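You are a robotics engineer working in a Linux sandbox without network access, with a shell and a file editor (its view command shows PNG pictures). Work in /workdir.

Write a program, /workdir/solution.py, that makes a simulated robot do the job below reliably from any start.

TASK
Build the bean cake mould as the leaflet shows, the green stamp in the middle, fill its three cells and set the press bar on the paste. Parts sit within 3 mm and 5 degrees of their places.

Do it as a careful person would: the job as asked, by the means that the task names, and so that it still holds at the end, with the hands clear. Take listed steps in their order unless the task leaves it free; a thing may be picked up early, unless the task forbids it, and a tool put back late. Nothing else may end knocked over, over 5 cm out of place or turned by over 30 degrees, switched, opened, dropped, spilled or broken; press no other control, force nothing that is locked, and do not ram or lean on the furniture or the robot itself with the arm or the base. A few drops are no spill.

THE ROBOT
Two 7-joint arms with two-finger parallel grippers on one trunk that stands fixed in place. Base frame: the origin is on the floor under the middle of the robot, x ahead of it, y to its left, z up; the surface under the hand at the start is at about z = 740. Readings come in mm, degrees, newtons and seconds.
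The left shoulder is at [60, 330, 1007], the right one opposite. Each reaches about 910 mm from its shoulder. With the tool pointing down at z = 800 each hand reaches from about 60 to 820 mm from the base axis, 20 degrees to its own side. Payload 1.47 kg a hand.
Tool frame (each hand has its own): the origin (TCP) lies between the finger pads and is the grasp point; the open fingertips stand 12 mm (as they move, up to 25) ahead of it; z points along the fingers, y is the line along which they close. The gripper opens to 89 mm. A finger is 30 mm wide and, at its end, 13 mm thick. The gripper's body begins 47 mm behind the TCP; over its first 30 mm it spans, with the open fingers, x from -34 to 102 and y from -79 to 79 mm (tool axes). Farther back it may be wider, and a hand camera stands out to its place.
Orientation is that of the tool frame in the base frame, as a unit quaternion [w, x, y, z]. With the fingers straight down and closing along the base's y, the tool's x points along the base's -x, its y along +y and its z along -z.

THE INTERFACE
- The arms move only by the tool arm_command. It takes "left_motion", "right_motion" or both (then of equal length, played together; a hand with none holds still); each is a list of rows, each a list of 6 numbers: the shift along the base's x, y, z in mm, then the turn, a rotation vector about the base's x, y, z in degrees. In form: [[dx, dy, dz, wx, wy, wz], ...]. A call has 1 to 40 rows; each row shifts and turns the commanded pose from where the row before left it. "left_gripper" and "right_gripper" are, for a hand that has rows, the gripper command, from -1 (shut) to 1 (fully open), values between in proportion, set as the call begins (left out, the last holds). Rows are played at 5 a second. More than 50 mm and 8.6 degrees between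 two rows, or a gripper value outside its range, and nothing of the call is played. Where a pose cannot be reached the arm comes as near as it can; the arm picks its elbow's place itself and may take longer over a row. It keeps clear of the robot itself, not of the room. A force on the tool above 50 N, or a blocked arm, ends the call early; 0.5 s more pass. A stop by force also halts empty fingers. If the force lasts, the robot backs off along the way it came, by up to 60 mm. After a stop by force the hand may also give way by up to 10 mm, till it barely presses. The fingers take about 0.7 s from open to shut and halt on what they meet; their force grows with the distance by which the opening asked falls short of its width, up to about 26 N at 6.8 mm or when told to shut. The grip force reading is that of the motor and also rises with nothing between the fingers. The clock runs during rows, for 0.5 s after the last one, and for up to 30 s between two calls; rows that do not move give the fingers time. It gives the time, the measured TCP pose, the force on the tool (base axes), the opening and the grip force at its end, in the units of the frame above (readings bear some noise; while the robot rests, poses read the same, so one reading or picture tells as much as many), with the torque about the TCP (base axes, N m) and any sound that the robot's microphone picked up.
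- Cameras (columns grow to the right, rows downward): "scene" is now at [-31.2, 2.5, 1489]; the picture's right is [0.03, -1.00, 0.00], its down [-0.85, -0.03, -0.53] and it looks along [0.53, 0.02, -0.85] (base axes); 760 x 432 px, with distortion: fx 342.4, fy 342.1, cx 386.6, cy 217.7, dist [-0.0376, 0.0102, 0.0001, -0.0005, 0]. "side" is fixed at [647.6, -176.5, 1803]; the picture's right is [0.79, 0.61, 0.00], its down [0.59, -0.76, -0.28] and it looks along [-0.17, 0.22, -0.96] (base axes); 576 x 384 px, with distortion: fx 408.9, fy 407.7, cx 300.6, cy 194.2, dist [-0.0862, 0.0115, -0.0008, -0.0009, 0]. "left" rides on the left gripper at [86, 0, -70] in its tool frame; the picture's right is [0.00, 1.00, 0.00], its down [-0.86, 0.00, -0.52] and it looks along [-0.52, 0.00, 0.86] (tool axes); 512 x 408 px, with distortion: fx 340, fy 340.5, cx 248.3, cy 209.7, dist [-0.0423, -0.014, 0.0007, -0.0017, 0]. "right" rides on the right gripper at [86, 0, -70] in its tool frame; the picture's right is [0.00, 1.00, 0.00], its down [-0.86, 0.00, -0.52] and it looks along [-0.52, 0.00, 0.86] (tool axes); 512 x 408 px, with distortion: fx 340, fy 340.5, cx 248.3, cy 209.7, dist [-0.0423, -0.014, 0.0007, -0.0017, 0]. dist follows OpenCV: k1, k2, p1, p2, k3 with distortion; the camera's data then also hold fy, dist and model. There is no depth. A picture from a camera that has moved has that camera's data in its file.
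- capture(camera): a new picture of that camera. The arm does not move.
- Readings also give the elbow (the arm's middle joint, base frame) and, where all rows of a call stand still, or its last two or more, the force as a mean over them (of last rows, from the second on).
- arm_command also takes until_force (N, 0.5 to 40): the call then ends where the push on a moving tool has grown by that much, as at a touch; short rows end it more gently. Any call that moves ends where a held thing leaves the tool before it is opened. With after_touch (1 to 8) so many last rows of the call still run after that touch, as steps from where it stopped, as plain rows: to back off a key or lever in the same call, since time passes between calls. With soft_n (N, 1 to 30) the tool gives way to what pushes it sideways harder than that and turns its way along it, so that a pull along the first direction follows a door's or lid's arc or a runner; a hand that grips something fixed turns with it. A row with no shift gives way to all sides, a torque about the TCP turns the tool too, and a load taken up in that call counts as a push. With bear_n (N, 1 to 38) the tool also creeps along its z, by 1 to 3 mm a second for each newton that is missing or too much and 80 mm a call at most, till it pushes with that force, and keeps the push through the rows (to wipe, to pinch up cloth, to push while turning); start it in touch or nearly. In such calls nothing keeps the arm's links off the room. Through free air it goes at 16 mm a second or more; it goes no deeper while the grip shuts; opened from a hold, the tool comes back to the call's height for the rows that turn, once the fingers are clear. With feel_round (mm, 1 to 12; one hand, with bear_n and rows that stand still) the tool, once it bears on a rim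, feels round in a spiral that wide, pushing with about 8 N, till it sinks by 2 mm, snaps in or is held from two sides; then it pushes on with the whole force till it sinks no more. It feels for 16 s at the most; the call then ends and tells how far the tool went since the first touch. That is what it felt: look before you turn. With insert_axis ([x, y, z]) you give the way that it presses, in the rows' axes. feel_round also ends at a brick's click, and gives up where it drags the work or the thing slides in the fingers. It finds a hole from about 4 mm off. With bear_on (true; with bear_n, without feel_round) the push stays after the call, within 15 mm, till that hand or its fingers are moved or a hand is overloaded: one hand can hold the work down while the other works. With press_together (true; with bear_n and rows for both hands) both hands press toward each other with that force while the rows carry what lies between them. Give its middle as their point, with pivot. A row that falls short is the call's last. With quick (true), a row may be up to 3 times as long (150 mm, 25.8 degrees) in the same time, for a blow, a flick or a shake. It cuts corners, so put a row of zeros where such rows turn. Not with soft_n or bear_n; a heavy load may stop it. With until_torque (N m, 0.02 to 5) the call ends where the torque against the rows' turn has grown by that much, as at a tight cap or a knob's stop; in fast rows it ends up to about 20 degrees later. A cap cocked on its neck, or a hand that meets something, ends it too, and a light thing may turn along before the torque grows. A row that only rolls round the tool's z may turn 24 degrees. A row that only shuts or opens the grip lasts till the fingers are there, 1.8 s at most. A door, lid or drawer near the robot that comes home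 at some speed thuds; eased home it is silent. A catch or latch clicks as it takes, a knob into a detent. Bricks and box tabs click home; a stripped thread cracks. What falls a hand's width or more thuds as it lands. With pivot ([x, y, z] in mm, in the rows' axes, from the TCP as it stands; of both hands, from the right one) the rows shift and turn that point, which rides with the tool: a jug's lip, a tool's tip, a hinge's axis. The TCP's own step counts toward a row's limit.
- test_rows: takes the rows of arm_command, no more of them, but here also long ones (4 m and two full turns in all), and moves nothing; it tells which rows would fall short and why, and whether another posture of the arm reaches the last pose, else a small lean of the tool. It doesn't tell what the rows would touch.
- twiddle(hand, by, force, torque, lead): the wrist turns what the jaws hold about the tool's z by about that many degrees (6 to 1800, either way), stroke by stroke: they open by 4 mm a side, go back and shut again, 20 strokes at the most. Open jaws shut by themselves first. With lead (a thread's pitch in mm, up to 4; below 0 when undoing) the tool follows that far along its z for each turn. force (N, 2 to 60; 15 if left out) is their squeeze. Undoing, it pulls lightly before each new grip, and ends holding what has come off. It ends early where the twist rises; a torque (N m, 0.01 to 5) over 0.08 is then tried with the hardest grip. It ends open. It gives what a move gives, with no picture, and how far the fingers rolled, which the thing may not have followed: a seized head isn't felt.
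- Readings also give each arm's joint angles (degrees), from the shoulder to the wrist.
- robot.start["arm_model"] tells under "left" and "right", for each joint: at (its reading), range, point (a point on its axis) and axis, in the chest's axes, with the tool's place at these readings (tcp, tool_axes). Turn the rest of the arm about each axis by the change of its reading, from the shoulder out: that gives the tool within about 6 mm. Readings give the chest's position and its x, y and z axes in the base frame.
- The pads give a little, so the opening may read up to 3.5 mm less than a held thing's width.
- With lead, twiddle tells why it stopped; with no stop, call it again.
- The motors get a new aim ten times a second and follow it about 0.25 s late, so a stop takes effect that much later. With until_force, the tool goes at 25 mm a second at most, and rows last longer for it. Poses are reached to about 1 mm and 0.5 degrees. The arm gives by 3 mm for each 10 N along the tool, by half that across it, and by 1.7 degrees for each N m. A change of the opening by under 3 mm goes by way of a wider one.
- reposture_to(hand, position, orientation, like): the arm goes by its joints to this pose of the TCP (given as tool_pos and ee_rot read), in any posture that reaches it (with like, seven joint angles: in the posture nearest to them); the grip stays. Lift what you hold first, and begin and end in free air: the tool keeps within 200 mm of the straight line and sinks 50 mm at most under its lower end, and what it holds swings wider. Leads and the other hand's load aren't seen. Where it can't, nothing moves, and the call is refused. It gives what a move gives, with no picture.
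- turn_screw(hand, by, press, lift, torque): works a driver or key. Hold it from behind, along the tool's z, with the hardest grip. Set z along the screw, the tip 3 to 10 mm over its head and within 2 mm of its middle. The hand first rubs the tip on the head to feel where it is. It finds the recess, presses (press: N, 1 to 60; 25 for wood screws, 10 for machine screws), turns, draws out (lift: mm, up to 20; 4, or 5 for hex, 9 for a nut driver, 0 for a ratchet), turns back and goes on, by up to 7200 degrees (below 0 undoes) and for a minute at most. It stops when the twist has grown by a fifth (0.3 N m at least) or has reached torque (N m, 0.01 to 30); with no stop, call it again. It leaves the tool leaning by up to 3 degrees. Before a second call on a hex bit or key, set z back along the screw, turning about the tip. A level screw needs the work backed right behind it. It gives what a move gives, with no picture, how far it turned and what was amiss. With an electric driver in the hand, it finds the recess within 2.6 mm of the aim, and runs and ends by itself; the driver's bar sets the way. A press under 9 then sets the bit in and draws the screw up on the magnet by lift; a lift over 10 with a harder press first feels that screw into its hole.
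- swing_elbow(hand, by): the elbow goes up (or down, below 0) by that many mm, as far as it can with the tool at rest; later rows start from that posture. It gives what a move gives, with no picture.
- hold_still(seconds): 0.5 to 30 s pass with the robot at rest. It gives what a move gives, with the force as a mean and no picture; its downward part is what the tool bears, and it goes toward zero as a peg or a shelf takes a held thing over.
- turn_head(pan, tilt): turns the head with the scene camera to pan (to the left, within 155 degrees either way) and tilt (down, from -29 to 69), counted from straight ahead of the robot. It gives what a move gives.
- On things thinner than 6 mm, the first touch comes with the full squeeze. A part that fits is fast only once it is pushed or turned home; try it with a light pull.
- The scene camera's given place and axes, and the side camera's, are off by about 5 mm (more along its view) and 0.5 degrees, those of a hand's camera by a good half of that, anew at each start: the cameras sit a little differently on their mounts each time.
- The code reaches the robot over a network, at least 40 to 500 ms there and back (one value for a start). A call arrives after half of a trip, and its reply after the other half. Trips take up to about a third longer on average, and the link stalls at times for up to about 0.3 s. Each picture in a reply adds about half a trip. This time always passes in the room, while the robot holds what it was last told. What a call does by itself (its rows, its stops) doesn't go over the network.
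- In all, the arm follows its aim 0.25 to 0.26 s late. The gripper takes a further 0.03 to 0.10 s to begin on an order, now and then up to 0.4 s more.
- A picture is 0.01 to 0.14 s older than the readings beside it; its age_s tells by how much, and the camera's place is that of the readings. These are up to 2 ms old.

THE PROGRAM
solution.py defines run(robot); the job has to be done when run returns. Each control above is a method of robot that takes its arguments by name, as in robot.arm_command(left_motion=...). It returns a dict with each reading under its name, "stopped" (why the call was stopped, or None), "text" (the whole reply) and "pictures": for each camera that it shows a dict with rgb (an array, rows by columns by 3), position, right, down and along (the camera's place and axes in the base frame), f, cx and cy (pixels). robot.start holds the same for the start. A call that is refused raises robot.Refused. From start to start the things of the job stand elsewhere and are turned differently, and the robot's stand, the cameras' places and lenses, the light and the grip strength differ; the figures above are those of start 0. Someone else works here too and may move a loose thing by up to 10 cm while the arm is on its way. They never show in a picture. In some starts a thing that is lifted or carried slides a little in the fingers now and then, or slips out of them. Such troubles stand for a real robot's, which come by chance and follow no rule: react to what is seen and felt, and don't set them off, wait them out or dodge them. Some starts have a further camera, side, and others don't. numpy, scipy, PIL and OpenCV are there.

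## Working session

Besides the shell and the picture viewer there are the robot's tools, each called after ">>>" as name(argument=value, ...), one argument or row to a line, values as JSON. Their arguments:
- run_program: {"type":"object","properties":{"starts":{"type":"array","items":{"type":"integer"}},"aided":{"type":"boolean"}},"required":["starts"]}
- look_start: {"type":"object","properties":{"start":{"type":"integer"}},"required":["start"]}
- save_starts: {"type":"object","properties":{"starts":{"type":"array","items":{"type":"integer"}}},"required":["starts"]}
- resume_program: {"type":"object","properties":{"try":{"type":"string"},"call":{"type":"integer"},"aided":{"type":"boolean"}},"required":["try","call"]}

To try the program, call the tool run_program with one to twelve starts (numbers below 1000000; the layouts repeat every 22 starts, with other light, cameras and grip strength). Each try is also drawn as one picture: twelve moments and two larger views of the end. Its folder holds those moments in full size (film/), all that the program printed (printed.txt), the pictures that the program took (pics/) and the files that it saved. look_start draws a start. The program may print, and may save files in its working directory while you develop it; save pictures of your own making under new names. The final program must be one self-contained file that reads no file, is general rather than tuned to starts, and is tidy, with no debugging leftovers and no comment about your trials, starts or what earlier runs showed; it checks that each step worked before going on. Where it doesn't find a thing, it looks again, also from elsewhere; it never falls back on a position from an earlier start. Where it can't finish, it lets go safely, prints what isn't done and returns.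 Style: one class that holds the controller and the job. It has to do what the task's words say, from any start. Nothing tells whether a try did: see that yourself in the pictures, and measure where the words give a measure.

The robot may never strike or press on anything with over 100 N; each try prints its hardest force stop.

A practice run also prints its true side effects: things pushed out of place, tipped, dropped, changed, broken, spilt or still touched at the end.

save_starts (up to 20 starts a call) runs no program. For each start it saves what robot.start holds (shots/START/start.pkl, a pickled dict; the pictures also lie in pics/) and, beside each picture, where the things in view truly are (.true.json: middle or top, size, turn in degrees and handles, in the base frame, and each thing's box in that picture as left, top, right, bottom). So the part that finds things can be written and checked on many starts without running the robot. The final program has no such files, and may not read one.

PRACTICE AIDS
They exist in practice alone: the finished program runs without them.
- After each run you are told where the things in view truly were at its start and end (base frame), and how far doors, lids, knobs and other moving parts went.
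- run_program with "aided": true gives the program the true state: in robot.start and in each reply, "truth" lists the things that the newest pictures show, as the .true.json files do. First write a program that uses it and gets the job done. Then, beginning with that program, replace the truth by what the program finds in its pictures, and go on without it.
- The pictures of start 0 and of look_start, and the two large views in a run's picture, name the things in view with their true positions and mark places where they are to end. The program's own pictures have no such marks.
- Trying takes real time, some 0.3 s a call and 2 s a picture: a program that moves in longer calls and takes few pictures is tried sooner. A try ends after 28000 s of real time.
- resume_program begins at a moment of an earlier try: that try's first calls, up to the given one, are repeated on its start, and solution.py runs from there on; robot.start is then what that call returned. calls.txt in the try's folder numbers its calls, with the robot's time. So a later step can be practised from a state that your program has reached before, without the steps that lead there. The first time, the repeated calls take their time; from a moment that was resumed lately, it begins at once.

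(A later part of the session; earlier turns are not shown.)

```bash
cd /workdir; cat src/path.py; sed -n 1,330p src/c_robot.py
```

```text
def straight_path(start, end, step):
    """Poses from start (left out) to end, no farther apart than a step and 8 degrees."""
    turn, travel = turn_of(inv(start) @ end), end[:3, 3] - start[:3, 3]
    count = int(np.ceil(max(1, norm(travel) / step, norm(turn) / 8)))
    return [shift(*share * travel) @ start @ spin(*share * turn) for share in np.arange(1, count + 1) / count]


def path_through(poses, step=35.0):
    return [one for start, end in zip(poses, poses[1:]) if not np.allclose(start, end)
            for one in straight_path(start, end, step)]


def rows_between(poses):
    return [np.r_[(after - before)[:3, 3], turn_of(after @ inv(before))].tolist()
            for before, after in zip(poses, poses[1:])]


def nearest_on_path(poses, tool):
    """Where on a path a stopped tool's commanded pose lies; the tool's own pose if it is far off."""
    fine = [poses[0]] + path_through(poses, 0.25)
    offsets = [norm((p - tool)[:3, 3]) + 50 * norm((p - tool)[:3, :3]) for p in fine]
    return fine[np.argmin(offsets)] if min(offsets) < 5 else tool


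# ---------------------------------------------------------------- grips and seats

def make_grips(yaws, width, top, depth, offsets, leans, cants, extra_cost=0.0):
    """Ways to hold a part by its sides, the fingers' lowest corner at a depth under its top.

    A lean is about the closing line. A cant is across it, so the part tilts as the pads close.
    """
    grips = []
    for yaw, offset, lean, cant in product(yaws, offsets, leans, cants):
        inside = (depth - 15 * np.sin(np.radians(abs(lean)))) / np.cos(np.radians(lean))
        middle = shift(offset, 0, top - depth / 2) @ spin(z=yaw)
        fingers = shift(z=depth / 2) @ spin(y=180 - lean) @ shift(z=inside - tip_reach(width))
        tilt = np.sin(np.radians(abs(cant)))
        rise = max(0.0, width / 2 * tilt - (top - depth / 2) * (1 - np.cos(np.radians(cant))))
        grips.append(SimpleNamespace(
            width=width, hold=middle @ fingers, take=shift(z=rise) @ middle @ spin(x=cant) @ fingers,
            opening=round(min(FULL_OPENING, width + 9 + 1.5 * depth * tilt)), cant=cant,
            release=round(width + (4 if width < 20 else 7)),
            cost=extra_cost + abs(offset) / 4 + max(-0.6 * lean, lean) + 2.5 * abs(cant)))
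    return grips


def either_way(*values):
    return [0, *values, *(-value for value in values)]


QUARTERS, HALVES = (0, 90, 180, 270), (0, 180)
STAMP_GRIPS = make_grips(QUARTERS, 47, 14, 6.5, [0], either_way(6, 12), [0])
GRIPS = {
    "green stamp": STAMP_GRIPS, "red stamp": STAMP_GRIPS, "black stamp": STAMP_GRIPS,
    "rail": make_grips(HALVES, 12, 35, 17, either_way(20, 45), either_way(10, 20), either_way(12, 24)),
    "slat": make_grips(HALVES, 10, 30, 16, either_way(7), either_way(10, 18, 24, 30, 36), either_way(12, 22, 32)),
    "paste": make_grips(QUARTERS, 42, 34, 12, [0], either_way(8, 16, 23, 30), either_way(8)),
    "press bar": (make_grips(HALVES, 22, 50, 20, [0], either_way(10, 20), either_way(6, 12))
                  + make_grips((90, 270), 80, 50, 20, [0], either_way(10, 20), [0], extra_cost=20)),
}


def all_round_grips(blocks, axes):
    """Ways to take a part that rests on any side, by one of its blocks, closing along one of its axes."""
    grips = []
    for block, rest, yaw in product(blocks, RESTS, QUARTERS):
        frame = shift(*block.mean(0)) @ inv(rest) @ spin(z=yaw)
        _, width, height = np.abs(frame[:3, :3].T @ np.ptp(block, axis=0)).round()
        if "xyz"[np.abs(frame[:3, 1]).argmax()] in axes:
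            depth = min(height - 2.5, 17)
            for grip in make_grips([0], width, height, depth, [0], either_way(15, 30, 45), either_way(12)):
                grip.hold, grip.take = (frame @ shift(z=-height / 2) @ tool for tool in (grip.hold, grip.take))
                grips.append(grip)
    return grips


ANY_GRIPS = {
    **{kind: all_round_grips([SHAPES[kind].hull], "xy") for kind in GRIPS if "stamp" in kind},
    "rail": all_round_grips([box((x - 20, x + 20), 6, (0, 35)) for x in (-60, 0, 60)], "yz"),
    "slat": all_round_grips([box((x - 15, x + 15), 5, (0, 30)) for x in (-40, 0, 40)], "yz"),
    "paste": all_round_grips([SHAPES["paste"].hull], "xyz"),
    "press bar": all_round_grips([box((x - 22, x + 22), 22, (0, 26)) for x in (-60, 60)], "yz"),
}


def press_grips(shape, where):
    """Ways to press on the top of a part with the lowest edge of the shut fingers."""
    heights = height_map([(shape, where)], where[:3, 3])
    for along, heading, lean in product(either_way(0.7), range(0, 360, 45), either_way(20, 40, 56)):
        point = mapped(where, shape.middle + (along * shape.hull[1, 0], 0, 0))
        point[2] = heights(point)
        tool = inv(where) @ tool_pose(point, heading, lean) @ shift(-15 * np.sign(lean), 0, -tip_reach(0))
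        yield SimpleNamespace(hold=tool, take=tool, opening=0, release=0, cost=abs(lean) / 2 + 20 * abs(along))


def make_seat(kind, x, y, z, sink, turns, yaw=0.0, play=1.9):
    """A place on the board: how far the part sinks into it, the turns under which it fits alike, its play there."""
    places = [shift(x, y, z) @ spin(z=yaw + turn) for turn in turns]
    return SimpleNamespace(kind=kind, places=places, sink=sink, play=play)


def make_job(part=None, hand=None, grip=None, cost=np.inf, seat=None, sink=0):
    """One trip of a hand with a part: to a seat (a pose on the board) or, without one, to a free place."""
    return SimpleNamespace(part=part, hand=hand, grip=grip, cost=cost, seat=seat, sink=sink,
                           held=grip and inv(grip.hold), origin=None, helper=None, meeting=None, drag=None)


# In the leaflet's order. The board's x points to the robot's left.
STAMP_PLACES = {"green stamp": 0, "red stamp": 60, "black stamp": -60}
SEATS = ([make_seat(kind, x, 0, 21, 5, QUARTERS) for kind, x in STAMP_PLACES.items()]
         + [make_seat("rail", 0, y, 21, 5, HALVES) for y in (-31, 31)]
         + [make_seat("slat", x, 0, 26, 30, HALVES, yaw=90) for x in (90, -90, 30, -30)]
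         + [make_seat("paste", x, 0, 36, 20, QUARTERS) for x in (0, 60, -60)]
         + [make_seat("press bar", 0, 0, 70, 42, HALVES, play=2.9)])
LAYERS = (range(0, 3), range(3, 5), range(5, 9), range(9, 12), range(12, 13))


# ---------------------------------------------------------------- the controller and the job

CAMERA = shift(86.2, 0, -69.2) @ spin(y=-31.1) @ spin(z=90)
TRAVEL_Z = TABLE_Z + 210
MEETING_Z = TABLE_Z + 240
HOVER = 60.0
LOW_THINGS = 40.0
CARRY_GAP = 20
STAND_OFF = 150.0
ROOM = 4.0
WORKPLACE = (-570, 640)  # to the right and left of the board; things beyond belong to other jobs
GIVE = (0.2, 0.2, 0.3)  # mm that the arm yields for each newton
LEANING = {"slat": (0, 0, 0, 3, 0, 0)}  # further spread of a seated part: a slat can lean in its notches


class Unfinished(Exception):
    """The job cannot go on."""


class Setback(Exception):
    """A step did not work; the robot looks again and tries anew."""


def require(condition, reason):
    if not condition:
        raise Setback(reason)


def middle_of(part):
    return mapped(part.pose, SHAPES[part.kind].middle)


def feasible(jobs):
    return sorted((job for job in jobs if job.cost < np.inf), key=lambda job: job.cost)


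class MouldBuilder:
    def __init__(self, robot):
        self.robot = robot
        self.state = robot.start
        self.arms = robot.start["arm_model"]
        self.chest = shift(*robot.start["chest position"])
        self.aim = {hand: self.tool(hand) for hand in SIDE}
        self.mount = {camera: np.eye(4) for camera in ("left", "right", "scene")}
        self.offsets = {hand: [] for hand in SIDE}
        self.white = {}
        self.parked = set()
        self.board = None
        self.leaflet = None
        self.workplace = None
        self.loose = []
        self.homes = []
        self.last_seen = {}
        self.failed = []
        self.holder = None
        self.built = {}
        self.mould = SHAPES["board"]

    # ------------------------------------------------------------ moving

    def tool(self, hand):
        matrix = shift(*self.state[f"{hand}_tool_pos"])
        matrix[:3, :3] = Rotation.from_quat(np.roll(self.state[f"{hand}_ee_rot"], -1)).as_matrix()
        return matrix

    def opening(self, hand):
        return self.state[f"{hand}_opening"]

    def joints(self, hand):
        return np.array(self.state[f"{hand}_joint angles"])

    def posture(self, hand, target):
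        return arm_posture(self.arms[hand], inv(self.chest) @ target)

    def play(self, hand, path, opening=None, **guards):
        """Run the tool through the poses, a row each; False if the robot stopped on the way."""
        if opening is not None:
            guards[f"{hand}_gripper"] = float(np.clip(2 * opening / FULL_OPENING - 1, -1, 1))
        for first in range(0, len(path), 40):
            poses = [self.aim[hand]] + path[first:first + 40]
            self.state = self.robot.arm_command(**{f"{hand}_motion": rows_between(poses)}, **guards)
            self.aim[hand] = poses[-1]
            if self.state["stopped"] or "out of reach" in self.state["text"]:
                self.aim[hand] = nearest_on_path(poses, self.tool(hand))
                return False
        return True

    def move(self, hand, target, step=35.0, **options):
        return self.play(hand, straight_path(self.aim[hand], target, step), **options)

    def nudge(self, hand, x=0.0, y=0.0, z=0.0, **options):
        return self.move(hand, shift(x, y, z) @ self.aim[hand], **options)

    def set_opening(self, hand, opening):
        rows = 3 + int(abs(self.opening(hand) - opening) / 25)
        return self.play(hand, [self.aim[hand]] * rows, opening)

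    def reposture(self, hand, target, splits=1, angles=None):
        """Go through free air to a pose, in the posture with the elbow high; a way that is refused is halved."""
        angles = self.posture(hand, target) if angles is None else angles
        orientation = np.roll(Rotation.from_matrix(target[:3, :3]).as_quat(), 1)
        like = {} if angles is None else {"like": angles.tolist()}
        try:
            self.state = self.robot.reposture_to(hand=hand, position=target[:3, 3].tolist(),
                                                 orientation=orientation.tolist(), **like)
        except self.robot.Refused:
            if angles is None or not splits:
                return False
            middle = (angles + self.joints(hand)) / 2
            halfway = arm_forward(self.arms[hand], middle)[0]
            halfway[:3, 3] = (self.aim[hand] + target)[:3, 3] / 2
            return (self.reposture(hand, halfway, splits - 1, middle)
                    and self.reposture(hand, target, splits - 1, angles))
        arrived = norm(self.tool(hand)[:3, 3] - target[:3, 3]) < 3 and not self.state["stopped"]
        self.aim[hand] = target if arrived else self.tool(hand)
        return arrived

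    def way_up(self, hand, start, height):
        """Poses from the start up to a height, as straight as the arm's reach allows."""
        inward = unit((self.chest[:3, 3] + (60, 330 * SIDE[hand], 0) - start[:3, 3]) * (1, 1, 0))
        way = [start]
        while way[-1][2, 3] < height - 1:
            above = shift(z=min(30, height - way[-1][2, 3])) @ way[-1]
            choices = (shift(*distance * inward) @ above for distance in range(0, 80, 10))
            way.append(next((one for one in choices if self.posture(hand, one) is not None), above))
        return way

    def back_from_leaflet(self, tool):
        return tool if self.board is None else shift(min(0.0, self.board[0, 3] + 80 - tool[0, 3])) @ tool

    def travel(self, hand, target, opening=None):
        """Take the empty hand over everything on the table to a pose, the other hand out of its way."""
        if hand in self.parked:
            self.park("left" if hand == "right" else "right")
        self.parked.discard(hand)
        ways = [self.way_up(hand, end, TRAVEL_Z) for end in (self.aim[hand], target)]
        way_out, way_in = (way + [self.back_from_leaflet(way[-1])] for way in ways)
        way_in.reverse()
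        if not (self.play(hand, path_through(way_out)) and self.reposture(hand, way_in[0])):
            return False
        return self.play(hand, path_through(way_in) or [target], opening)

    def park(self, hand):
        if hand not in self.parked:
            self.travel(hand, tool_pose((300, 520 * SIDE[hand], TABLE_Z + 300), 90 * SIDE[hand]))
            self.parked.add(hand)

    # ------------------------------------------------------------ looking

    def look(self, camera):
        picture = self.robot.capture(camera=camera)["pictures"][camera]
        given = shift(*picture["position"])
        given[:3, :3] = Rotation.from_matrix(np.array([picture[k] for k in ("right", "down", "along")]).T).as_matrix()
        view = SimpleNamespace(rgb=picture["rgb"].astype(np.float32), given=given, pose=given @ self.mount[camera],
                               focal=np.array([picture["f"], picture.get("fy", picture["f"])]),
                               centre=np.array([picture["cx"], picture["cy"]]),
                               distortion=[float(k) for k in picture.get("dist", (0, 0, 0, 0))[:4]],
                               tool=given @ inv(CAMERA), hand=[])
        if camera in SIDE:
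            self.offsets[camera].append(mapped(inv(view.tool), self.state[f"{camera}_tool_pos"]))
            view.tool = view.tool @ shift(*np.median(self.offsets[camera], axis=0))  # mounts differ a little
            view.hand = [(view.tool, finger_boxes(self.opening(camera)), 1.0)]
        self.white[camera] = white_of(view.rgb, self.white.get(camera))
        distance = (given[2, 3] - TABLE_Z - 15) / max(0.5, -given[2, 2])
        view.maps = colour_maps(view.rgb, self.white[camera], view.focal[0] / max(distance, 100))
        return view

    def look_from(self, hand, point, distance, heading, lean=0.0):
        """A picture of a point, in a list, from the first of some like poses that the arm reaches."""
        for (nearer, more_lean), turn in product(((1.0, 0), (0.92, 10), (0.85, 20), (0.8, 30)), (0, 25)):
            turned = tool_pose(point, heading + turn * SIDE[hand], lean + more_lean)
            target = turned @ CAMERA @ shift(z=-distance * nearer) @ inv(CAMERA)
            target[:3, 3] -= turned[:3, :3] @ CAMERA[:3, 3]
            clear = self.clearance(hand_shape(FULL_OPENING), target) > 25 and target[2, 3] > TABLE_Z + POST_TOP + 35
            if clear and self.posture(hand, target) is not None and self.travel(hand, target, FULL_OPENING):
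                return [self.look(hand)]
        return []

    def things(self, but=None):
        """Shape and pose of all that is known to stand on the table."""
        things = [(self.mould, self.board), (LEAFLET, self.leaflet)]
        things += [(SHAPES[part.kind], part.pose) for part in self.loose if part is not but]
        return [(shape, where) for shape, where in things if where is not None]

    def solids(self, but=None):
        return [(where, shape.boxes, -20.0 if shape is LEAFLET else 0.5) for shape, where in self.things(but)]

    def clearance(self, shape, where, but=None):
        return min([mapped(where, shape.points)[:, 2].min() - TABLE_Z + 3]
                   + [gap_between(shape, where, *thing) for thing in self.things(but)])

    def find_board(self):
        shape = SHAPES["board"]
        for pan, tilt in ((None, None), (0, 58), (25, 50), (-25, 50)):
            if pan is not None:
                self.state = self.robot.turn_head(pan=pan, tilt=tilt)
            view = self.look("scene")
            fields = colour_fields([view], "wood")
            poses = table_poses([view], fields, shape, box((200, 850), 450, (TABLE_Z, TABLE_Z)), 10)
            for self.board in best_poses([view], fields, shape, poses, 1, 50, 0.6):
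                return view
        raise Unfinished("the board was not found")

    def calibrate(self, hand):
        """Find how the hand's camera sits and where the board is, from four views of it that agree."""
        def unpack(values):
            return pose(values[:3], values[3:6]), self.board @ pose(values[6:9], values[9:])

        def misfit(values):
            mount, board = unpack(values)
            errors = [twist_of(inv(board) @ given @ mount @ local) / np.repeat([0.4, 0.15], 3) for given, local in seen]
            return np.r_[np.ravel(errors), values[:6] / (2, 2, 4, 0.4, 0.4, 0.4), values[8:11] / (0.5, 0.1, 0.1)]

        seen = []
        outlooks = [(280, -5, 0), (290, 90, -15), (290, -100, 10), (270, 20, 10), (300, 180, -20)]
        for distance, heading, lean in 4 * outlooks:
            middle = self.board[:3, 3] + (0, 0, BOARD_TOP)
            for view in self.look_from(hand, middle, distance, SIDE[hand] * heading, lean):
                where, support = self.fit_board([view], (10, 10, 10, 2, 2, 3), (21, 105))
                if support > 0.7:
                    seen = seen[-3:] + [(view.given, inv(view.pose) @ where)]
                    self.board = shift(*where[:2, 3], TABLE_Z) @ spin(z=yaw_of(where))
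            if len(seen) == 4:
                fit = least_squares(misfit, np.zeros(12), loss="soft_l1")
                if np.abs(fit.fun).max() < 4:
                    self.mount[hand], self.board = unpack(fit.x)
                    return
        raise Unfinished(f"the {hand} camera did not find the board")

    def fit_board(self, views, spread, spans, solids=()):
        """The board's pose and support, searched ever wider round its last place."""
        where, support = None, 0.0
        for span in spans:
            guess = self.board
            if span > 30:
                poses = grid_poses(guess, guess, steps(span, 7), steps(span, 7), 0, 0, 0, steps(30, 3))
                guess, = best_poses(views, colour_fields(views, "wood"), self.mould, poses, 1, 50, -1)
            where, support = fit_near(views, self.mould, guess, solids, min(span, 21), 4, spread)
            if support > 0.6:
                break
        return where, support

    def missing(self, kind):
        open_seats = [seat for index, seat in enumerate(SEATS) if seat.kind == kind and index not in self.built]
        return len(open_seats) + (kind == "tray") - sum(part.kind == kind for part in self.loose)

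    def note(self, kind, where):
        self.loose.append(SimpleNamespace(kind=kind, pose=where))

    def forget(self, part):
        self.loose = [other for other in self.loose if other is not part]

    def collect(self, views, zone):
        """Note the parts not yet known that stand upright in a zone of the table."""
        for kind in ("press bar", "rail", "slat", "tray", "paste", "red stamp", "green stamp", "black stamp"):
            if views and self.missing(kind) > 0:
                found = find_parts(views, kind, zone, self.solids(), self.missing(kind))
                for where in filter(self.in_workplace, found):
                    self.note(kind, where)

    def in_workplace(self, where):
        return self.workplace[0] < where[1, 3] < self.workplace[1]

    def near_front_edge(self, where):
        return where[0, 3] < self.board[0, 3] - 30

    def survey(self):
        """Find the board, the leaflet and the parts that lie round them."""
        for hand in SIDE:
            self.park(hand)
        behind, beside = [self.find_board()], []
        for hand, side in SIDE.items():
            self.calibrate(hand)
            middle = self.board[:3, 3] + (0, 0, 15)
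            behind += self.look_from(hand, middle + (170, 0, 0), 380, -10 * side)
            self.leaflet = find_leaflet(behind, self.board)
            beside += self.look_from(hand, middle + (20, 310 * side, 0), 420, 15 * side, -12)
            beside += self.look_from(hand, middle + (190, 290 * side, 0), 400, 35 * side)
        self.workplace = self.board[1, 3] + WORKPLACE
        self.collect(behind[1:] + beside, box((-200, 380), 560, 0) + (*self.board[:2, 3], TABLE_Z))
        self.homes = [copy(part) for part in self.loose if part.kind != "tray" and part.pose[2, 3] < TABLE_Z + 2.5]

    def look_round(self, point):
        """Pictures of a place from three sides; the board is measured anew if it is near."""
        hand, views = "left" if point[1] > 0 else "right", []
        for distance, heading, lean in ((300, 0, 0), (300, 90, -10), (300, -90, 0), (280, 45, 10), (280, 135, -25)):
            if len(views) < 3:
                views += self.look_from(hand, (*point[:2], TABLE_Z + 30), distance, heading * SIDE[hand], lean)
        if views and norm((point - self.board[:3, 3])[:2]) < 200:
            where, support = self.fit_board(views, (5, 5, 0.3, 0.05, 0.05, 3), (7, 105))
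            self.board = where if support > 0.5 else self.board
        return views

    def seek(self, kind, last, views):
        """Note a part that lies in any way round a pose; a doubtful find is looked at from above itself."""
        shape = SHAPES[kind]
        for look_closer in (True, False):
            last = find_fallen(views, shape, last, self.things()) if views else None
            if last is None or not self.in_workplace(last):
                return
            if confirmed(views, shape, last, self.solids()):
                return self.note(kind, last)
            if look_closer:
                views = self.look_round(mapped(last, shape.middle))

    def look_again(self, point):
        """Check the loose parts round a place; seek those that have fallen over or are no longer where they were."""
        views = self.look_round(point)
        near = [part for part in self.loose if norm((part.pose[:3, 3] - point)[:2]) < 120]
        lost = [part for part in near if views and (tilt_of(part.pose) > 5 or not self.refind(part, views, 4))]
        for part in lost:
            self.forget(part)
        for part in lost:
            self.last_seen[part.kind] = part.pose[:3, 3]
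            self.seek(part.kind, part.pose, views)

    def search(self, kind):
        """Look for a missing part round its last place, then all over the table; yields after each place."""
        places = [self.board[:3, 3] + (x, y, 0) for x, y in product((0, 200), (300, -300, 0, 480, -480))]
        if kind in self.last_seen:
            places[:0] = [self.last_seen[kind] + (x, y, 0) for x, y in ((130, 0), (0, 140), (0, -140), (-100, 0))]
        for x, y, _ in places:
            y = np.clip(y, self.workplace[0] + 80, self.workplace[1] - 80)
            views = self.look_round(np.array([x, y, TABLE_Z]))
            self.collect(views, box(170, 170, 0) + (x, y, TABLE_Z))
            if self.missing(kind) > 0:
                self.seek(kind, shift(x, y, TABLE_Z), views)
            yield False
```

```bash
cd /workdir; sed -n 330,843p src/c_robot.py
```

```text
            yield False

    # ------------------------------------------------------------ planning

    def failures(self, part):
        """The tool's poses in the trips that have failed from where a part lies."""
        return [tool for place, tool in self.failed if norm(place - middle_of(part)) < 15]

    def effort(self, part, hand, grip, target=None):
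        """The cost of taking a part, or of setting it at a target, and the wrist's roll there.

        The cost is infinite without reach or room.
        """
        cost = 0.0
        if target is None:
            tool, shape, rise = part.pose @ grip.take, hand_shape(grip.opening), HOVER
            poses = [tool @ shift(z=-back) for back in (0, 15, 35, HOVER)]
            poses += [shift(z=40) @ poses[0], shift(z=40) @ poses[-1]]
            cost += grip.cost + max(0.0, -SIDE[hand] * part.pose[1, 3]) / 5
            cost += 10 * abs(tool[0, 0]) * self.near_front_edge(part.pose)  # best a finger between part and edge
            for old in self.failures(part):
                cost += 15 * abs(tool[:3, 1] @ old[:3, 1]) * (tool[:3, 2] @ old[:3, 2]) ** 8
        else:
            tool, shape, rise = target @ grip.hold, hand_shape(grip.release), 85
            poses = [shift(z=up) @ tool for up in (0, 15, 35, HOVER)]
        angles = self.posture(hand, tool) if tool[2, 2] < -0.45 else None
        if angles is None or self.posture(hand, shift(z=rise) @ tool) is None:
            return np.inf, 0.0
        room = ROOM
        for one in poses:
            room = min(room, self.clearance(shape, one, part))
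            if room < 0.5:
                return np.inf, 0.0
        return cost + abs(angles[2]) / 5 + max(0, 55 - angles[3]) / 3 + 5 * (ROOM - room), angles[6]

    def plan(self, part, seat, best):
        """The handiest way to take a part and seat it, if it is better than the best so far."""
        for grip, hand in product(sorted(GRIPS[part.kind], key=lambda one: one.cost), SIDE):
            if grip.cost + max(0.0, -SIDE[hand] * part.pose[1, 3]) / 5 < best.cost:
                taking, roll = self.effort(part, hand, grip)
                for place in seat.places if taking < best.cost else ():
                    setting, end_roll = self.effort(part, hand, grip, self.board @ place)
                    cost = taking + setting + abs(roll - end_roll) / 20
                    if cost < best.cost:
                        best = make_job(part, hand, grip, cost, place, seat.sink)
        return best

    def plan_rescue(self, part, seat):
        """For a part that cannot be seated as it lies: to set it down upright, or to pass it to the other hand."""
        takes = feasible(make_job(part, hand, grip, self.effort(part, hand, grip)[0])
                         for grip, hand in product(ANY_GRIPS[part.kind], SIDE))
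        for job in takes:
            if job.grip.hold[2, 2] < -0.8 and self.free_place(job) is not None:
                return job
        seats = feasible(make_job(part, hand, grip, grip.cost + self.effort(part, hand, grip, self.board @ place)[0],
                                  place, seat.sink)
                         for grip, hand, place in product(GRIPS[part.kind], SIDE, seat.places)
                         if takes and not grip.cant)
        for helper, job in sorted(product(takes, seats), key=lambda pair: pair[0].cost + pair[1].cost):
            job.meeting = self.meeting(helper, job) if helper.hand != job.hand else None
            if job.meeting is not None:
                job.helper = helper
                return job
        return None

    def plan_drag(self, part):
        """For a part that is hard to grip as it lies: to draw it to more open ground beside the board."""
        def drawback(move):
            end = middle_of(part) + move
            gaps = [min(gap_between(shape, shift(*share * move) @ part.pose, *thing) for thing in self.things(part))
                    for share in np.linspace(0, 1, 9)]
            tried = sum(norm(place - end) < 30 for place, _ in self.failed)
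            free = min(gaps) > min(gaps[0], 0) - 2
            return norm(end - handy) / 5 - min(gaps[-1], 30) + 20 * tried if free else np.inf

        shape, hand = SHAPES[part.kind], "left" if part.pose[1, 3] > 0 else "right"
        handy = self.board[:3, 3] + (80, 250 * SIDE[hand], 0)
        moves = [length * spin(z=turn)[:3, 0] for length, turn in product((40, 80), range(0, 360, 20))]
        rated = sorted(zip(map(drawback, moves), moves), key=lambda one: one[0])
        presses = feasible(make_job(part, hand, grip, self.effort(part, hand, grip)[0])
                           for grip in press_grips(shape, part.pose))
        for move, job in product([move for cost, move in rated[:8] if cost < np.inf], presses):
            on_the_way = (shift(*share * move) @ part.pose for share in (1, 0.5))
            if all(self.effort(part, hand, job.grip, where)[0] < np.inf for where in on_the_way):
                job.drag = move
                return job
        return None

    def meeting(self, helper, job):
        """A pose over the board at which the part can pass from the helper's hand to the other, or None."""
        first, second = (hand_shape(one.grip.opening) for one in (helper, job))
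        for back, other_back in ((0, 0), (20, 0), (0, 20), (45, 0), (0, 45)):
            if gap_between(first, helper.grip.hold @ shift(z=-back), second, job.grip.hold @ shift(z=-other_back)) < 4:
                return None
        across = unit(helper.grip.hold[:3, 2] - job.grip.hold[:3, 2])
        facing_pose = np.eye(4)
        facing_pose[:3, :3] = Rotation.align_vectors([(0, -SIDE[helper.hand], 0)], [across])[0].as_matrix()
        best, least = None, np.inf
        for turn in range(0, 360, 20):
            where = shift(*self.board[:2, 3], MEETING_Z) @ spin(y=turn) @ facing_pose
            postures = [self.posture(one.hand, where @ one.grip.hold @ shift(z=-back))
                        for one in (helper, job) for back in (0, STAND_OFF)]
            if all(angles is not None for angles in postures):
                strain = np.abs(np.array(postures)[:, [2, 4, 6]] * (2, 1, 1)).max()
                if strain < least and min(self.clearance(first, where @ one.grip.hold) for one in (helper, job)) > 20:
                    best, least = where, strain
        return best

    def free_place(self, job):
        """A pose for the held part, upright, at a free place of the table where a part stood before; or None."""
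        part = job.part
        homes = sorted(self.homes, key=lambda home: home.kind != part.kind)
        for home, turn in product(homes, (0, 180, 90, 270, 45, 225, 135, 315)):
            target = shift(*home.pose[:2, 3], TABLE_Z) @ spin(z=yaw_of(home.pose) + turn)
            if (self.clearance(SHAPES[part.kind], shift(z=10) @ target, part) > 10
                    and self.effort(part, job.hand, job.grip, target)[0] < 20):
                return target
        return None

    # ------------------------------------------------------------ taking a part

    def refind(self, part, views, span):
        """Measure a loose part anew; False if it is no longer near its place."""
        where, support = fit_near(views, SHAPES[part.kind], part.pose, self.solids(part), span, 6)
        found = support > (0.52 if len(views) == 1 else 0.62)
        part.pose = where if found else part.pose
        return found

    def take(self, job):
        """Grip a loose part where it lies."""
        part = job.part
        above = part.pose @ job.grip.take @ shift(z=-HOVER)
        require(self.travel(job.hand, above, job.grip.opening), "the hand did not get there")
        self.grasp(job)
        job.origin = part.pose
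        self.forget(part)

    def grasp(self, job):
        """Bring the open fingers round the part, looking again on the way, and close them."""
        hand, part, grip = job.hand, job.part, job.grip
        for back, span in ((25, 8), (0, 3), (0, 3), (0, 3)):
            require(job.helper or self.refind(part, [self.look(hand)], span), "it is no longer there")
            target = part.pose @ grip.take @ shift(z=-back)
            if (np.abs(twist_of(inv(target) @ self.tool(hand))) < (1.5, 1, 1.2, 1.5, 2, 1)).all():
                break
            miss = (self.aim[hand] - self.tool(hand))[:3, 3]
            if not self.move(hand, shift(*miss / 2) @ target, until_force=5):
                require(back == 0 and norm((self.tool(hand) - target)[:3, 3]) < 2.2, "the hand met something")
                self.move(hand, self.tool(hand) @ shift(z=-1))
                break
        self.set_opening(hand, grip.width - (4.5 if part.kind == "paste" else 9))
        require(self.holds(job), "the fingers missed it")
        if not grip.cant:
            job.held[[0, 2], 3] = (inv(self.tool(hand)) @ part.pose)[[0, 2], 3]
        self.holder = job

    def hand_over(self, job):
        """The helper takes the part as it lies and holds it out; the job's hand takes it by its upper side."""
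        helper, hand = job.helper, job.hand
        self.take(helper)
        self.carry(helper, job.meeting)
        self.measure_held(helper)
        self.move(helper.hand, job.meeting @ inv(helper.held), 15)
        self.measure_held(helper)
        job.part.pose, job.origin = self.tool(helper.hand) @ helper.held, None
        self.parked.discard(hand)
        tool = job.part.pose @ job.grip.take
        require(self.reposture(hand, tool @ shift(z=-STAND_OFF), splits=2)
                and self.move(hand, tool @ shift(z=-HOVER), opening=job.grip.opening), "the hand did not get there")
        self.measure_held(helper)
        job.part.pose = self.tool(helper.hand) @ helper.held
        self.grasp(job)
        self.withdraw(helper, STAND_OFF)
        self.park(helper.hand)

    def drag(self, job):
        """Press lightly on a part with the shut fingers and draw it along."""
        hand, part = job.hand, job.part
        touch = part.pose @ job.grip.take
        require(self.travel(hand, touch @ shift(z=-HOVER), 0), "the hand did not get there")
        require(self.move(hand, shift(z=10) @ touch, until_force=4), "the hand met something")
        require(not self.nudge(hand, z=-30, step=3, until_force=2), "it is no longer there")
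        self.nudge(hand, *job.drag, step=5, bear_n=3, insert_axis=[0, 0, -1])
        self.aim[hand] = self.tool(hand)
        self.failed.append((middle_of(part), touch))
        part.pose = shift(*(self.aim[hand] - touch)[:2, 3]) @ part.pose
        self.nudge(hand, z=HOVER, step=15)

    def withdraw(self, job, distance):
        self.set_opening(job.hand, max(job.grip.opening, self.opening(job.hand)))
        self.move(job.hand, self.aim[job.hand] @ shift(z=-distance), 15)

    def holds(self, job):
        return -3.8 < self.opening(job.hand) - job.grip.width < 3

    def route(self, hand, points, heights, stations, wait=0.0):
        """Poses along the stations (tool poses), as low as the points that ride with the tool allow.

        After waiting for a share of the way, the tool turns as it would if the joints went straight to their goal.
        """
        arm, now, goal = self.arms[hand], self.joints(hand), self.posture(hand, stations[-1])
        places = np.array([one[:3, 3] for one in stations])
        lengths = np.cumsum([0] + [norm(span) + 1e-6 for span in np.diff(places, axis=0)])
        count = int(max(lengths[-1] / 15, 0 if goal is None else np.abs(goal - now).max() / 6 / (1 - wait))) + 2
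        turn, poses = turn_of(inv(stations[0]) @ stations[-1]), []
        for share in np.linspace(0, 1, count):
            turned = max(0.0, (share - wait) / (1 - wait))
            by_joints = goal is not None and 0 < turned < 1
            one = arm_forward(arm, now + turned * (goal - now))[0] if by_joints else stations[0] @ spin(*turned * turn)
            one[:3, 3] = [np.interp(share * lengths[-1], lengths, column) for column in places.T]
            riding = mapped(one, points)
            one[2, 3] += max(0.0, np.max(np.maximum(heights(riding), TABLE_Z + LOW_THINGS) + CARRY_GAP - riding[:, 2]))
            poses.append(one)
        needed = np.array([one[2, 3] for one in poses])
        for index, one in enumerate(poses):
            one[2, 3] = np.max(needed - 14 * np.abs(np.arange(count) - index))
        return poses

    def way_off_table(self, job, height):
        """Poses that lift the held part to a height; from the table's front edge they lead inward if there is room."""
        def free(tool):
            return min(self.clearance(SHAPES[job.part.kind], tool @ job.held),
                       self.clearance(hand_shape(job.grip.release), tool)) > 5

        way = self.way_up(job.hand, self.aim[job.hand], height)
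        for inward in (40, 20) if len(way) > 1 and self.near_front_edge(way[0]) else ():
            slant = [shift(z=10) @ way[0], shift(inward) @ way[-1]]
            if self.posture(job.hand, slant[1]) is not None and all(map(free, path_through(slant, 10))):
                return way[:1] + slant
        return way

    def carry(self, job, target):
        """Lift the held part, take it by the lowest route over the other things and stop above a target pose."""
        def risk(poses):
            return sum((one[2, 3] - TABLE_Z) ** 2 + 50000 * (self.posture(hand, one) is None) for one in poses)

        hand, start, end = job.hand, self.aim[job.hand], target @ inv(job.held)
        points = np.r_[mapped(job.held, SHAPES[job.part.kind].points), hand_shape(job.grip.release).points]
        heights = height_map(self.things(), self.board[:3, 3], CARRY_GAP)
        lifted = self.way_off_table(job, self.route(hand, points, heights, [start, start])[0][2, 3])
        behind_post = self.board @ shift(np.sign((inv(self.board) @ start)[0, 3]) * POST_X, -85, start[2, 3] - TABLE_Z)
        back = self.back_from_leaflet(lifted[-1])
        detours = ([], [back], [shift(y=70 * np.sign(start[1, 3] - self.board[1, 3])) @ back], [behind_post])
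        route = min((self.route(hand, points, heights, [lifted[-1], *detour, end], wait)
                     for detour, wait in product(detours, (0.0, 0.35))), key=risk)
        require(self.play(hand, path_through(lifted + route[:1], 15)) and self.holds(job), "it was not lifted")
        rows = rows_between(route[::-(len(route) // 40 + 1)][::-1])
        if "short" in self.robot.test_rows(**{f"{hand}_motion": rows})["text"]:
            level = max(TABLE_Z + POST_TOP + 120, *(one[2, 3] + 50 for one in route))
            if self.play(hand, path_through(self.way_up(hand, self.aim[hand], level), 15)):
                if self.reposture(hand, shift(z=level - route[-1][2, 3]) @ route[-1]):
                    route = route[-1:]
        arrived = self.play(hand, path_through([self.aim[hand]] + route, 25))
        require(arrived and self.holds(job), "it was not carried over")

    def put_down(self, job):
        """Take the held part to a free place, upright, or else back to where it was."""
        require(self.holds(job), "it slipped out")
        target = self.free_place(job)
        target = job.origin if target is None else target
        if target is not None:
            self.carry(job, target)
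            self.measure_held(job)
            self.move(job.hand, shift(z=10) @ target @ inv(job.held), 15, until_force=4)

    def lower(self, job):
        """Lower the held part until it rests on something."""
        lowest = mapped(self.tool(job.hand) @ job.held, SHAPES[job.part.kind].points)[:, 2].min()
        if self.holds(job):
            self.nudge(job.hand, z=TABLE_Z - 4 - lowest, step=3, until_force=4)

    # ------------------------------------------------------------ seating a part

    def measure_held(self, job):
        """Find how the part sits in the hand; gives the picture."""
        require(self.holds(job), "it slipped out")
        view, shape = self.look(job.hand), SHAPES[job.part.kind]
        spread, guess = (3, 0.5, 3, 0.1, 3, 0.3), view.tool @ job.held
        mould = [(self.board, self.mould.boxes, -0.5)]
        fits = [fit_edges([view], shape, guess, view.tool, spread, mould, reaches)
                for reaches in ((1.0, 0.8, 0.5, 0.5), (2.5, 1.5, 0.8, 0.5, 0.5))]
        if likeliest(fits, guess)[1] < 0.85:
            slides = grid_poses(guess, view.tool, steps(8, 4), 0, (0, 4, 8), 0, steps(8, 8), 0)
            fits += [fit_edges([view], shape, slid, view.tool, spread, mould, (2.5, 1.5, 0.8, 0.5)) for slid in slides]
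        where, support = likeliest(fits, guess)
        if support > 0.7:
            job.held = inv(view.tool) @ where
        return view

    def measure(self, job):
        """Find in one picture how the part sits in the hand and where the board is."""
        view = self.measure_held(job)
        require(self.follow_board(view, SHAPES[job.part.kind], view.tool @ job.held), "the board is not where it was")

    def follow_board(self, view, shape, where):
        """Measure the board in a picture that also shows a part; False if it is not found."""
        part, spread = [(where, shape.boxes, 1.0)], (1, 1, 0.3, 0.05, 0.05, 0.3)
        board, support = fit_edges([view], self.mould, self.board, self.board, spread, part, (3, 1.5, 0.8, 0.5, 0.5))
        if support < 0.5:
            board, support = self.fit_board([view], (5, 5, 0.3, 0.05, 0.05, 3), (7, 21, 105), part)
        if support >= 0.5:
            self.board = board
        return support >= 0.5

    def seat_error(self, job):
        return twist_of(inv(self.board @ job.seat) @ self.tool(job.hand) @ job.held)

    def bring(self, job, height, step=15):
        """Move the held part to a height over its seat, allowing for how the arm misses its aim."""
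        hand = job.hand
        target = shift(*job.miss[:2]) @ self.board @ job.seat @ shift(z=height) @ inv(job.held)
        if self.move(hand, target, step, until_force=6):
            job.miss += 0.6 * ((self.aim[hand] - self.tool(hand))[:3, 3] - job.miss)
        require(self.holds(job), "it slipped out")

    def insert(self, job):
        """Lower the held part into its seat under a force guard; after a near miss feel round, else aim anew."""
        hand, paste = job.hand, job.part.kind == "paste"
        job.miss = (self.aim[hand] - self.tool(hand))[:3, 3]
        self.measure(job)
        self.bring(job, job.sink + 15)
        self.measure(job)
        for _ in range(4):
            self.bring(job, job.sink + 3)
            self.measure(job)
            self.bring(job, job.sink + 1)
            self.bring(job, -3, step=3)
            self.measure(job)
            if self.seat_error(job)[2] > 1.5 and norm(self.seat_error(job)[:2]) < 2 and not paste:
                self.feel_in(hand)
                self.measure(job)
            if self.seat_error(job)[2] < 2.2:
                return self.centre(job) if paste else None
        raise Setback("it does not go in")

    def feel_in(self, hand):
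        """Feel for the seat, then give way to the load that is left, so that nothing springs on letting go."""
        self.play(hand, [self.aim[hand]] * 5, bear_n=6, feel_round=3, insert_axis=[0, 0, -1])
        self.nudge(hand, *np.multiply(self.state[f"{hand}_wrist_force"], GIVE))
        self.aim[hand] = self.tool(hand)

    def centre(self, job):
        """Set a block down again until it lies in the middle of its wide cell."""
        for _ in range(5):
            if norm(self.seat_error(job)[:2]) < 1.0:
                break
            self.nudge(job.hand, z=self.tool(job.hand)[2, 3] - self.aim[job.hand][2, 3] + 2)
            self.bring(job, 2)
            self.bring(job, -1, step=2)

    def release(self, job):
        job.part.pose = self.tool(job.hand) @ job.held
        self.loose.append(job.part)
        self.holder = None
        self.set_opening(job.hand, job.grip.release)
        self.nudge(job.hand, z=HOVER, step=15)

    def check_seat(self, job):
        """Measure the part that was let go, at the height that the arm felt."""
        shape, view = SHAPES[job.part.kind], self.look(job.hand)
        require(self.follow_board(view, shape, job.part.pose), "the board is not where it was")
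        seat = self.board @ job.seat
        slips = (0, -3, 3) if job.part.kind == "paste" else 0
        guesses = grid_poses(seat, seat, slips, slips, 0, 0, 0, 0)
        spread = np.maximum((2, 2, 0.1, 0.1, 0.1, 2), LEANING.get(job.part.kind, 0))
        where, support = best_fit([view], shape, guesses, spread, self.solids(job.part), (2.5, 1.5, 0.8, 0.5))
        require(support > 0.52, "it is not seen in its seat")
        job.part.pose = where

    def seated(self, seat, where, slack=0.0):
        """The pose on the board of a part that sits in a seat; None if it does not."""
        for place in seat.places:
            error = twist_of(inv(self.board @ place) @ where)
            if norm(error[:2]) < seat.play + slack and abs(error[2]) < 2 + slack and norm(error[3:]) < 3 + slack:
                return place @ shift(*error[:2]) @ spin(z=error[5])
        return None

    def record(self, index, place):
        """Note a seat as built, with its part's pose on the board, or as open."""
        self.built = {i: at for i, at in {**self.built, index: place}.items() if at is not None}
        self.mould = joined_shape(SHAPES["board"], [(SHAPES[SEATS[i].kind], at) for i, at in self.built.items()])

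    def accept(self, index):
        """Whether a seat is built; it counts as built once a part is seen to sit in it."""
        for part in self.loose:
            place = self.seated(SEATS[index], part.pose) if part.kind == SEATS[index].kind else None
            if place is not None:
                self.forget(part)
                self.record(index, place)
        return index in self.built

    def inspect(self, index, views):
        """Count a seat as open again if its part has plainly left it."""
        seat, place = SEATS[index], self.built[index]
        self.record(index, None)
        spread = np.maximum(RESTING, LEANING.get(seat.kind, 0))
        where, support = fit_near(views, SHAPES[seat.kind], self.board @ place, self.solids(), 4, 6, spread)
        if support < 0.35:
            self.seek(seat.kind, self.board @ place, views)
        elif support > 0.7 and self.seated(seat, where, slack=0.6) is None:
            self.note(seat.kind, where)
        else:
            self.record(index, place)

    # ------------------------------------------------------------ the job

    def on_board(self, part):
        points = mapped(inv(self.board) @ part.pose, SHAPES[part.kind].points)
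        return box_distance(np.array([box(150, 80, 200)]), points) < 0

    def choose(self, seat):
        """The next trip for a seat. A part on the board comes first; one that no hand can take is sought anew."""
        for searched_everywhere in chain([False], self.search(seat.kind), [True]):
            if self.missing(seat.kind) > 0 and not searched_everywhere:
                continue
            parts = sorted((part for part in self.loose if part.kind == seat.kind), key=lambda part: part.pose[0, 3])
            parts, job = [part for part in parts if self.on_board(part)] or parts, make_job()
            for part in parts:
                job = self.plan(part, seat, job)
            if job.part:
                return job
            for part in parts:
                job = self.plan_rescue(part, seat) or self.plan_drag(part)
                if job:
                    return job
                self.forget(part)
        raise Unfinished(f"no {seat.kind} was found that a hand can take")

    def let_go(self):
        """Set down whatever a hand holds, at a free place if it can get there."""
        if self.holder:
            with suppress(Setback):
                self.put_down(self.holder)
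            self.lower(self.holder)
            self.release(self.holder)

    def recover(self, job):
        """Free the hands after a setback and find out where the part is."""
        holder = self.holder
        for one in (job, job.helper):
            if one and one is not holder and one.hand not in self.parked:
                self.withdraw(one, STAND_OFF if holder else 35)
                if holder:
                    self.park(one.hand)
        self.let_go()
        self.look_again(middle_of(job.part))

    def work(self, job):
        if job.seat is not None:
            (self.hand_over if job.helper else self.take)(job)
            self.carry(job, self.board @ job.seat)
            self.insert(job)
            self.release(job)
            return self.check_seat(job)
        if job.drag is not None:
            self.drag(job)
        else:
            self.take(job)
            self.put_down(job)
            self.lower(job)
            self.release(job)
        self.look_again(middle_of(job.part))

    def attempt(self, seat):
        """One trip for a seat; False after a setback. A part that has twice defeated the hand is shifted first."""
        job = self.choose(seat)
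        if len(self.failures(job.part)) % 3 == 2:
            job = self.plan_drag(job.part) or job
        trip = middle_of(job.part), job.part.pose @ (job.helper or job).grip.take
        try:
            self.work(job)
        except Setback as setback:
            print(f"The {job.part.kind} is tried again: {setback}.")
            self.failed.append(trip)
            self.recover(job)
            return False
        return True

    def review(self):
        """Look over the uppermost layer of what is built."""
        layer = next(layer for layer in LAYERS if max(self.built) in layer)
        views = self.look_round(self.board[:3, 3])
        for index in layer:
            if views and index in self.built:
                self.inspect(index, views)

    def build(self):
        """Work on the first open seat until none is left; review after each layer and after each setback."""
        attempts = [0] * len(SEATS)
        while len(self.built) < len(SEATS):
            index = min(set(range(len(SEATS))) - set(self.built))
            attempts[index] += 1
            if attempts[index] > 14:
                raise Unfinished(f"the {SEATS[index].kind} could not be seated")
            smooth = self.accept(index) or self.attempt(SEATS[index])
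            layer_done = self.accept(index) and any(set(self.built) == set(range(layer.stop)) for layer in LAYERS)
            if layer_done or (self.built and not smooth and not any(map(self.on_board, self.loose))):
                self.review()

    def run(self):
        try:
            self.survey()
            self.build()
        except (Unfinished, self.robot.Refused) as reason:
            open_seats = ", ".join(seat.kind for index, seat in enumerate(SEATS) if index not in self.built)
            print(f"Stopped because {reason}. Not seated: {open_seats}.")
            with suppress(self.robot.Refused):
                self.let_go()
        for hand in SIDE:
            self.park(hand)


def run(robot):
    MouldBuilder(robot).run()
```

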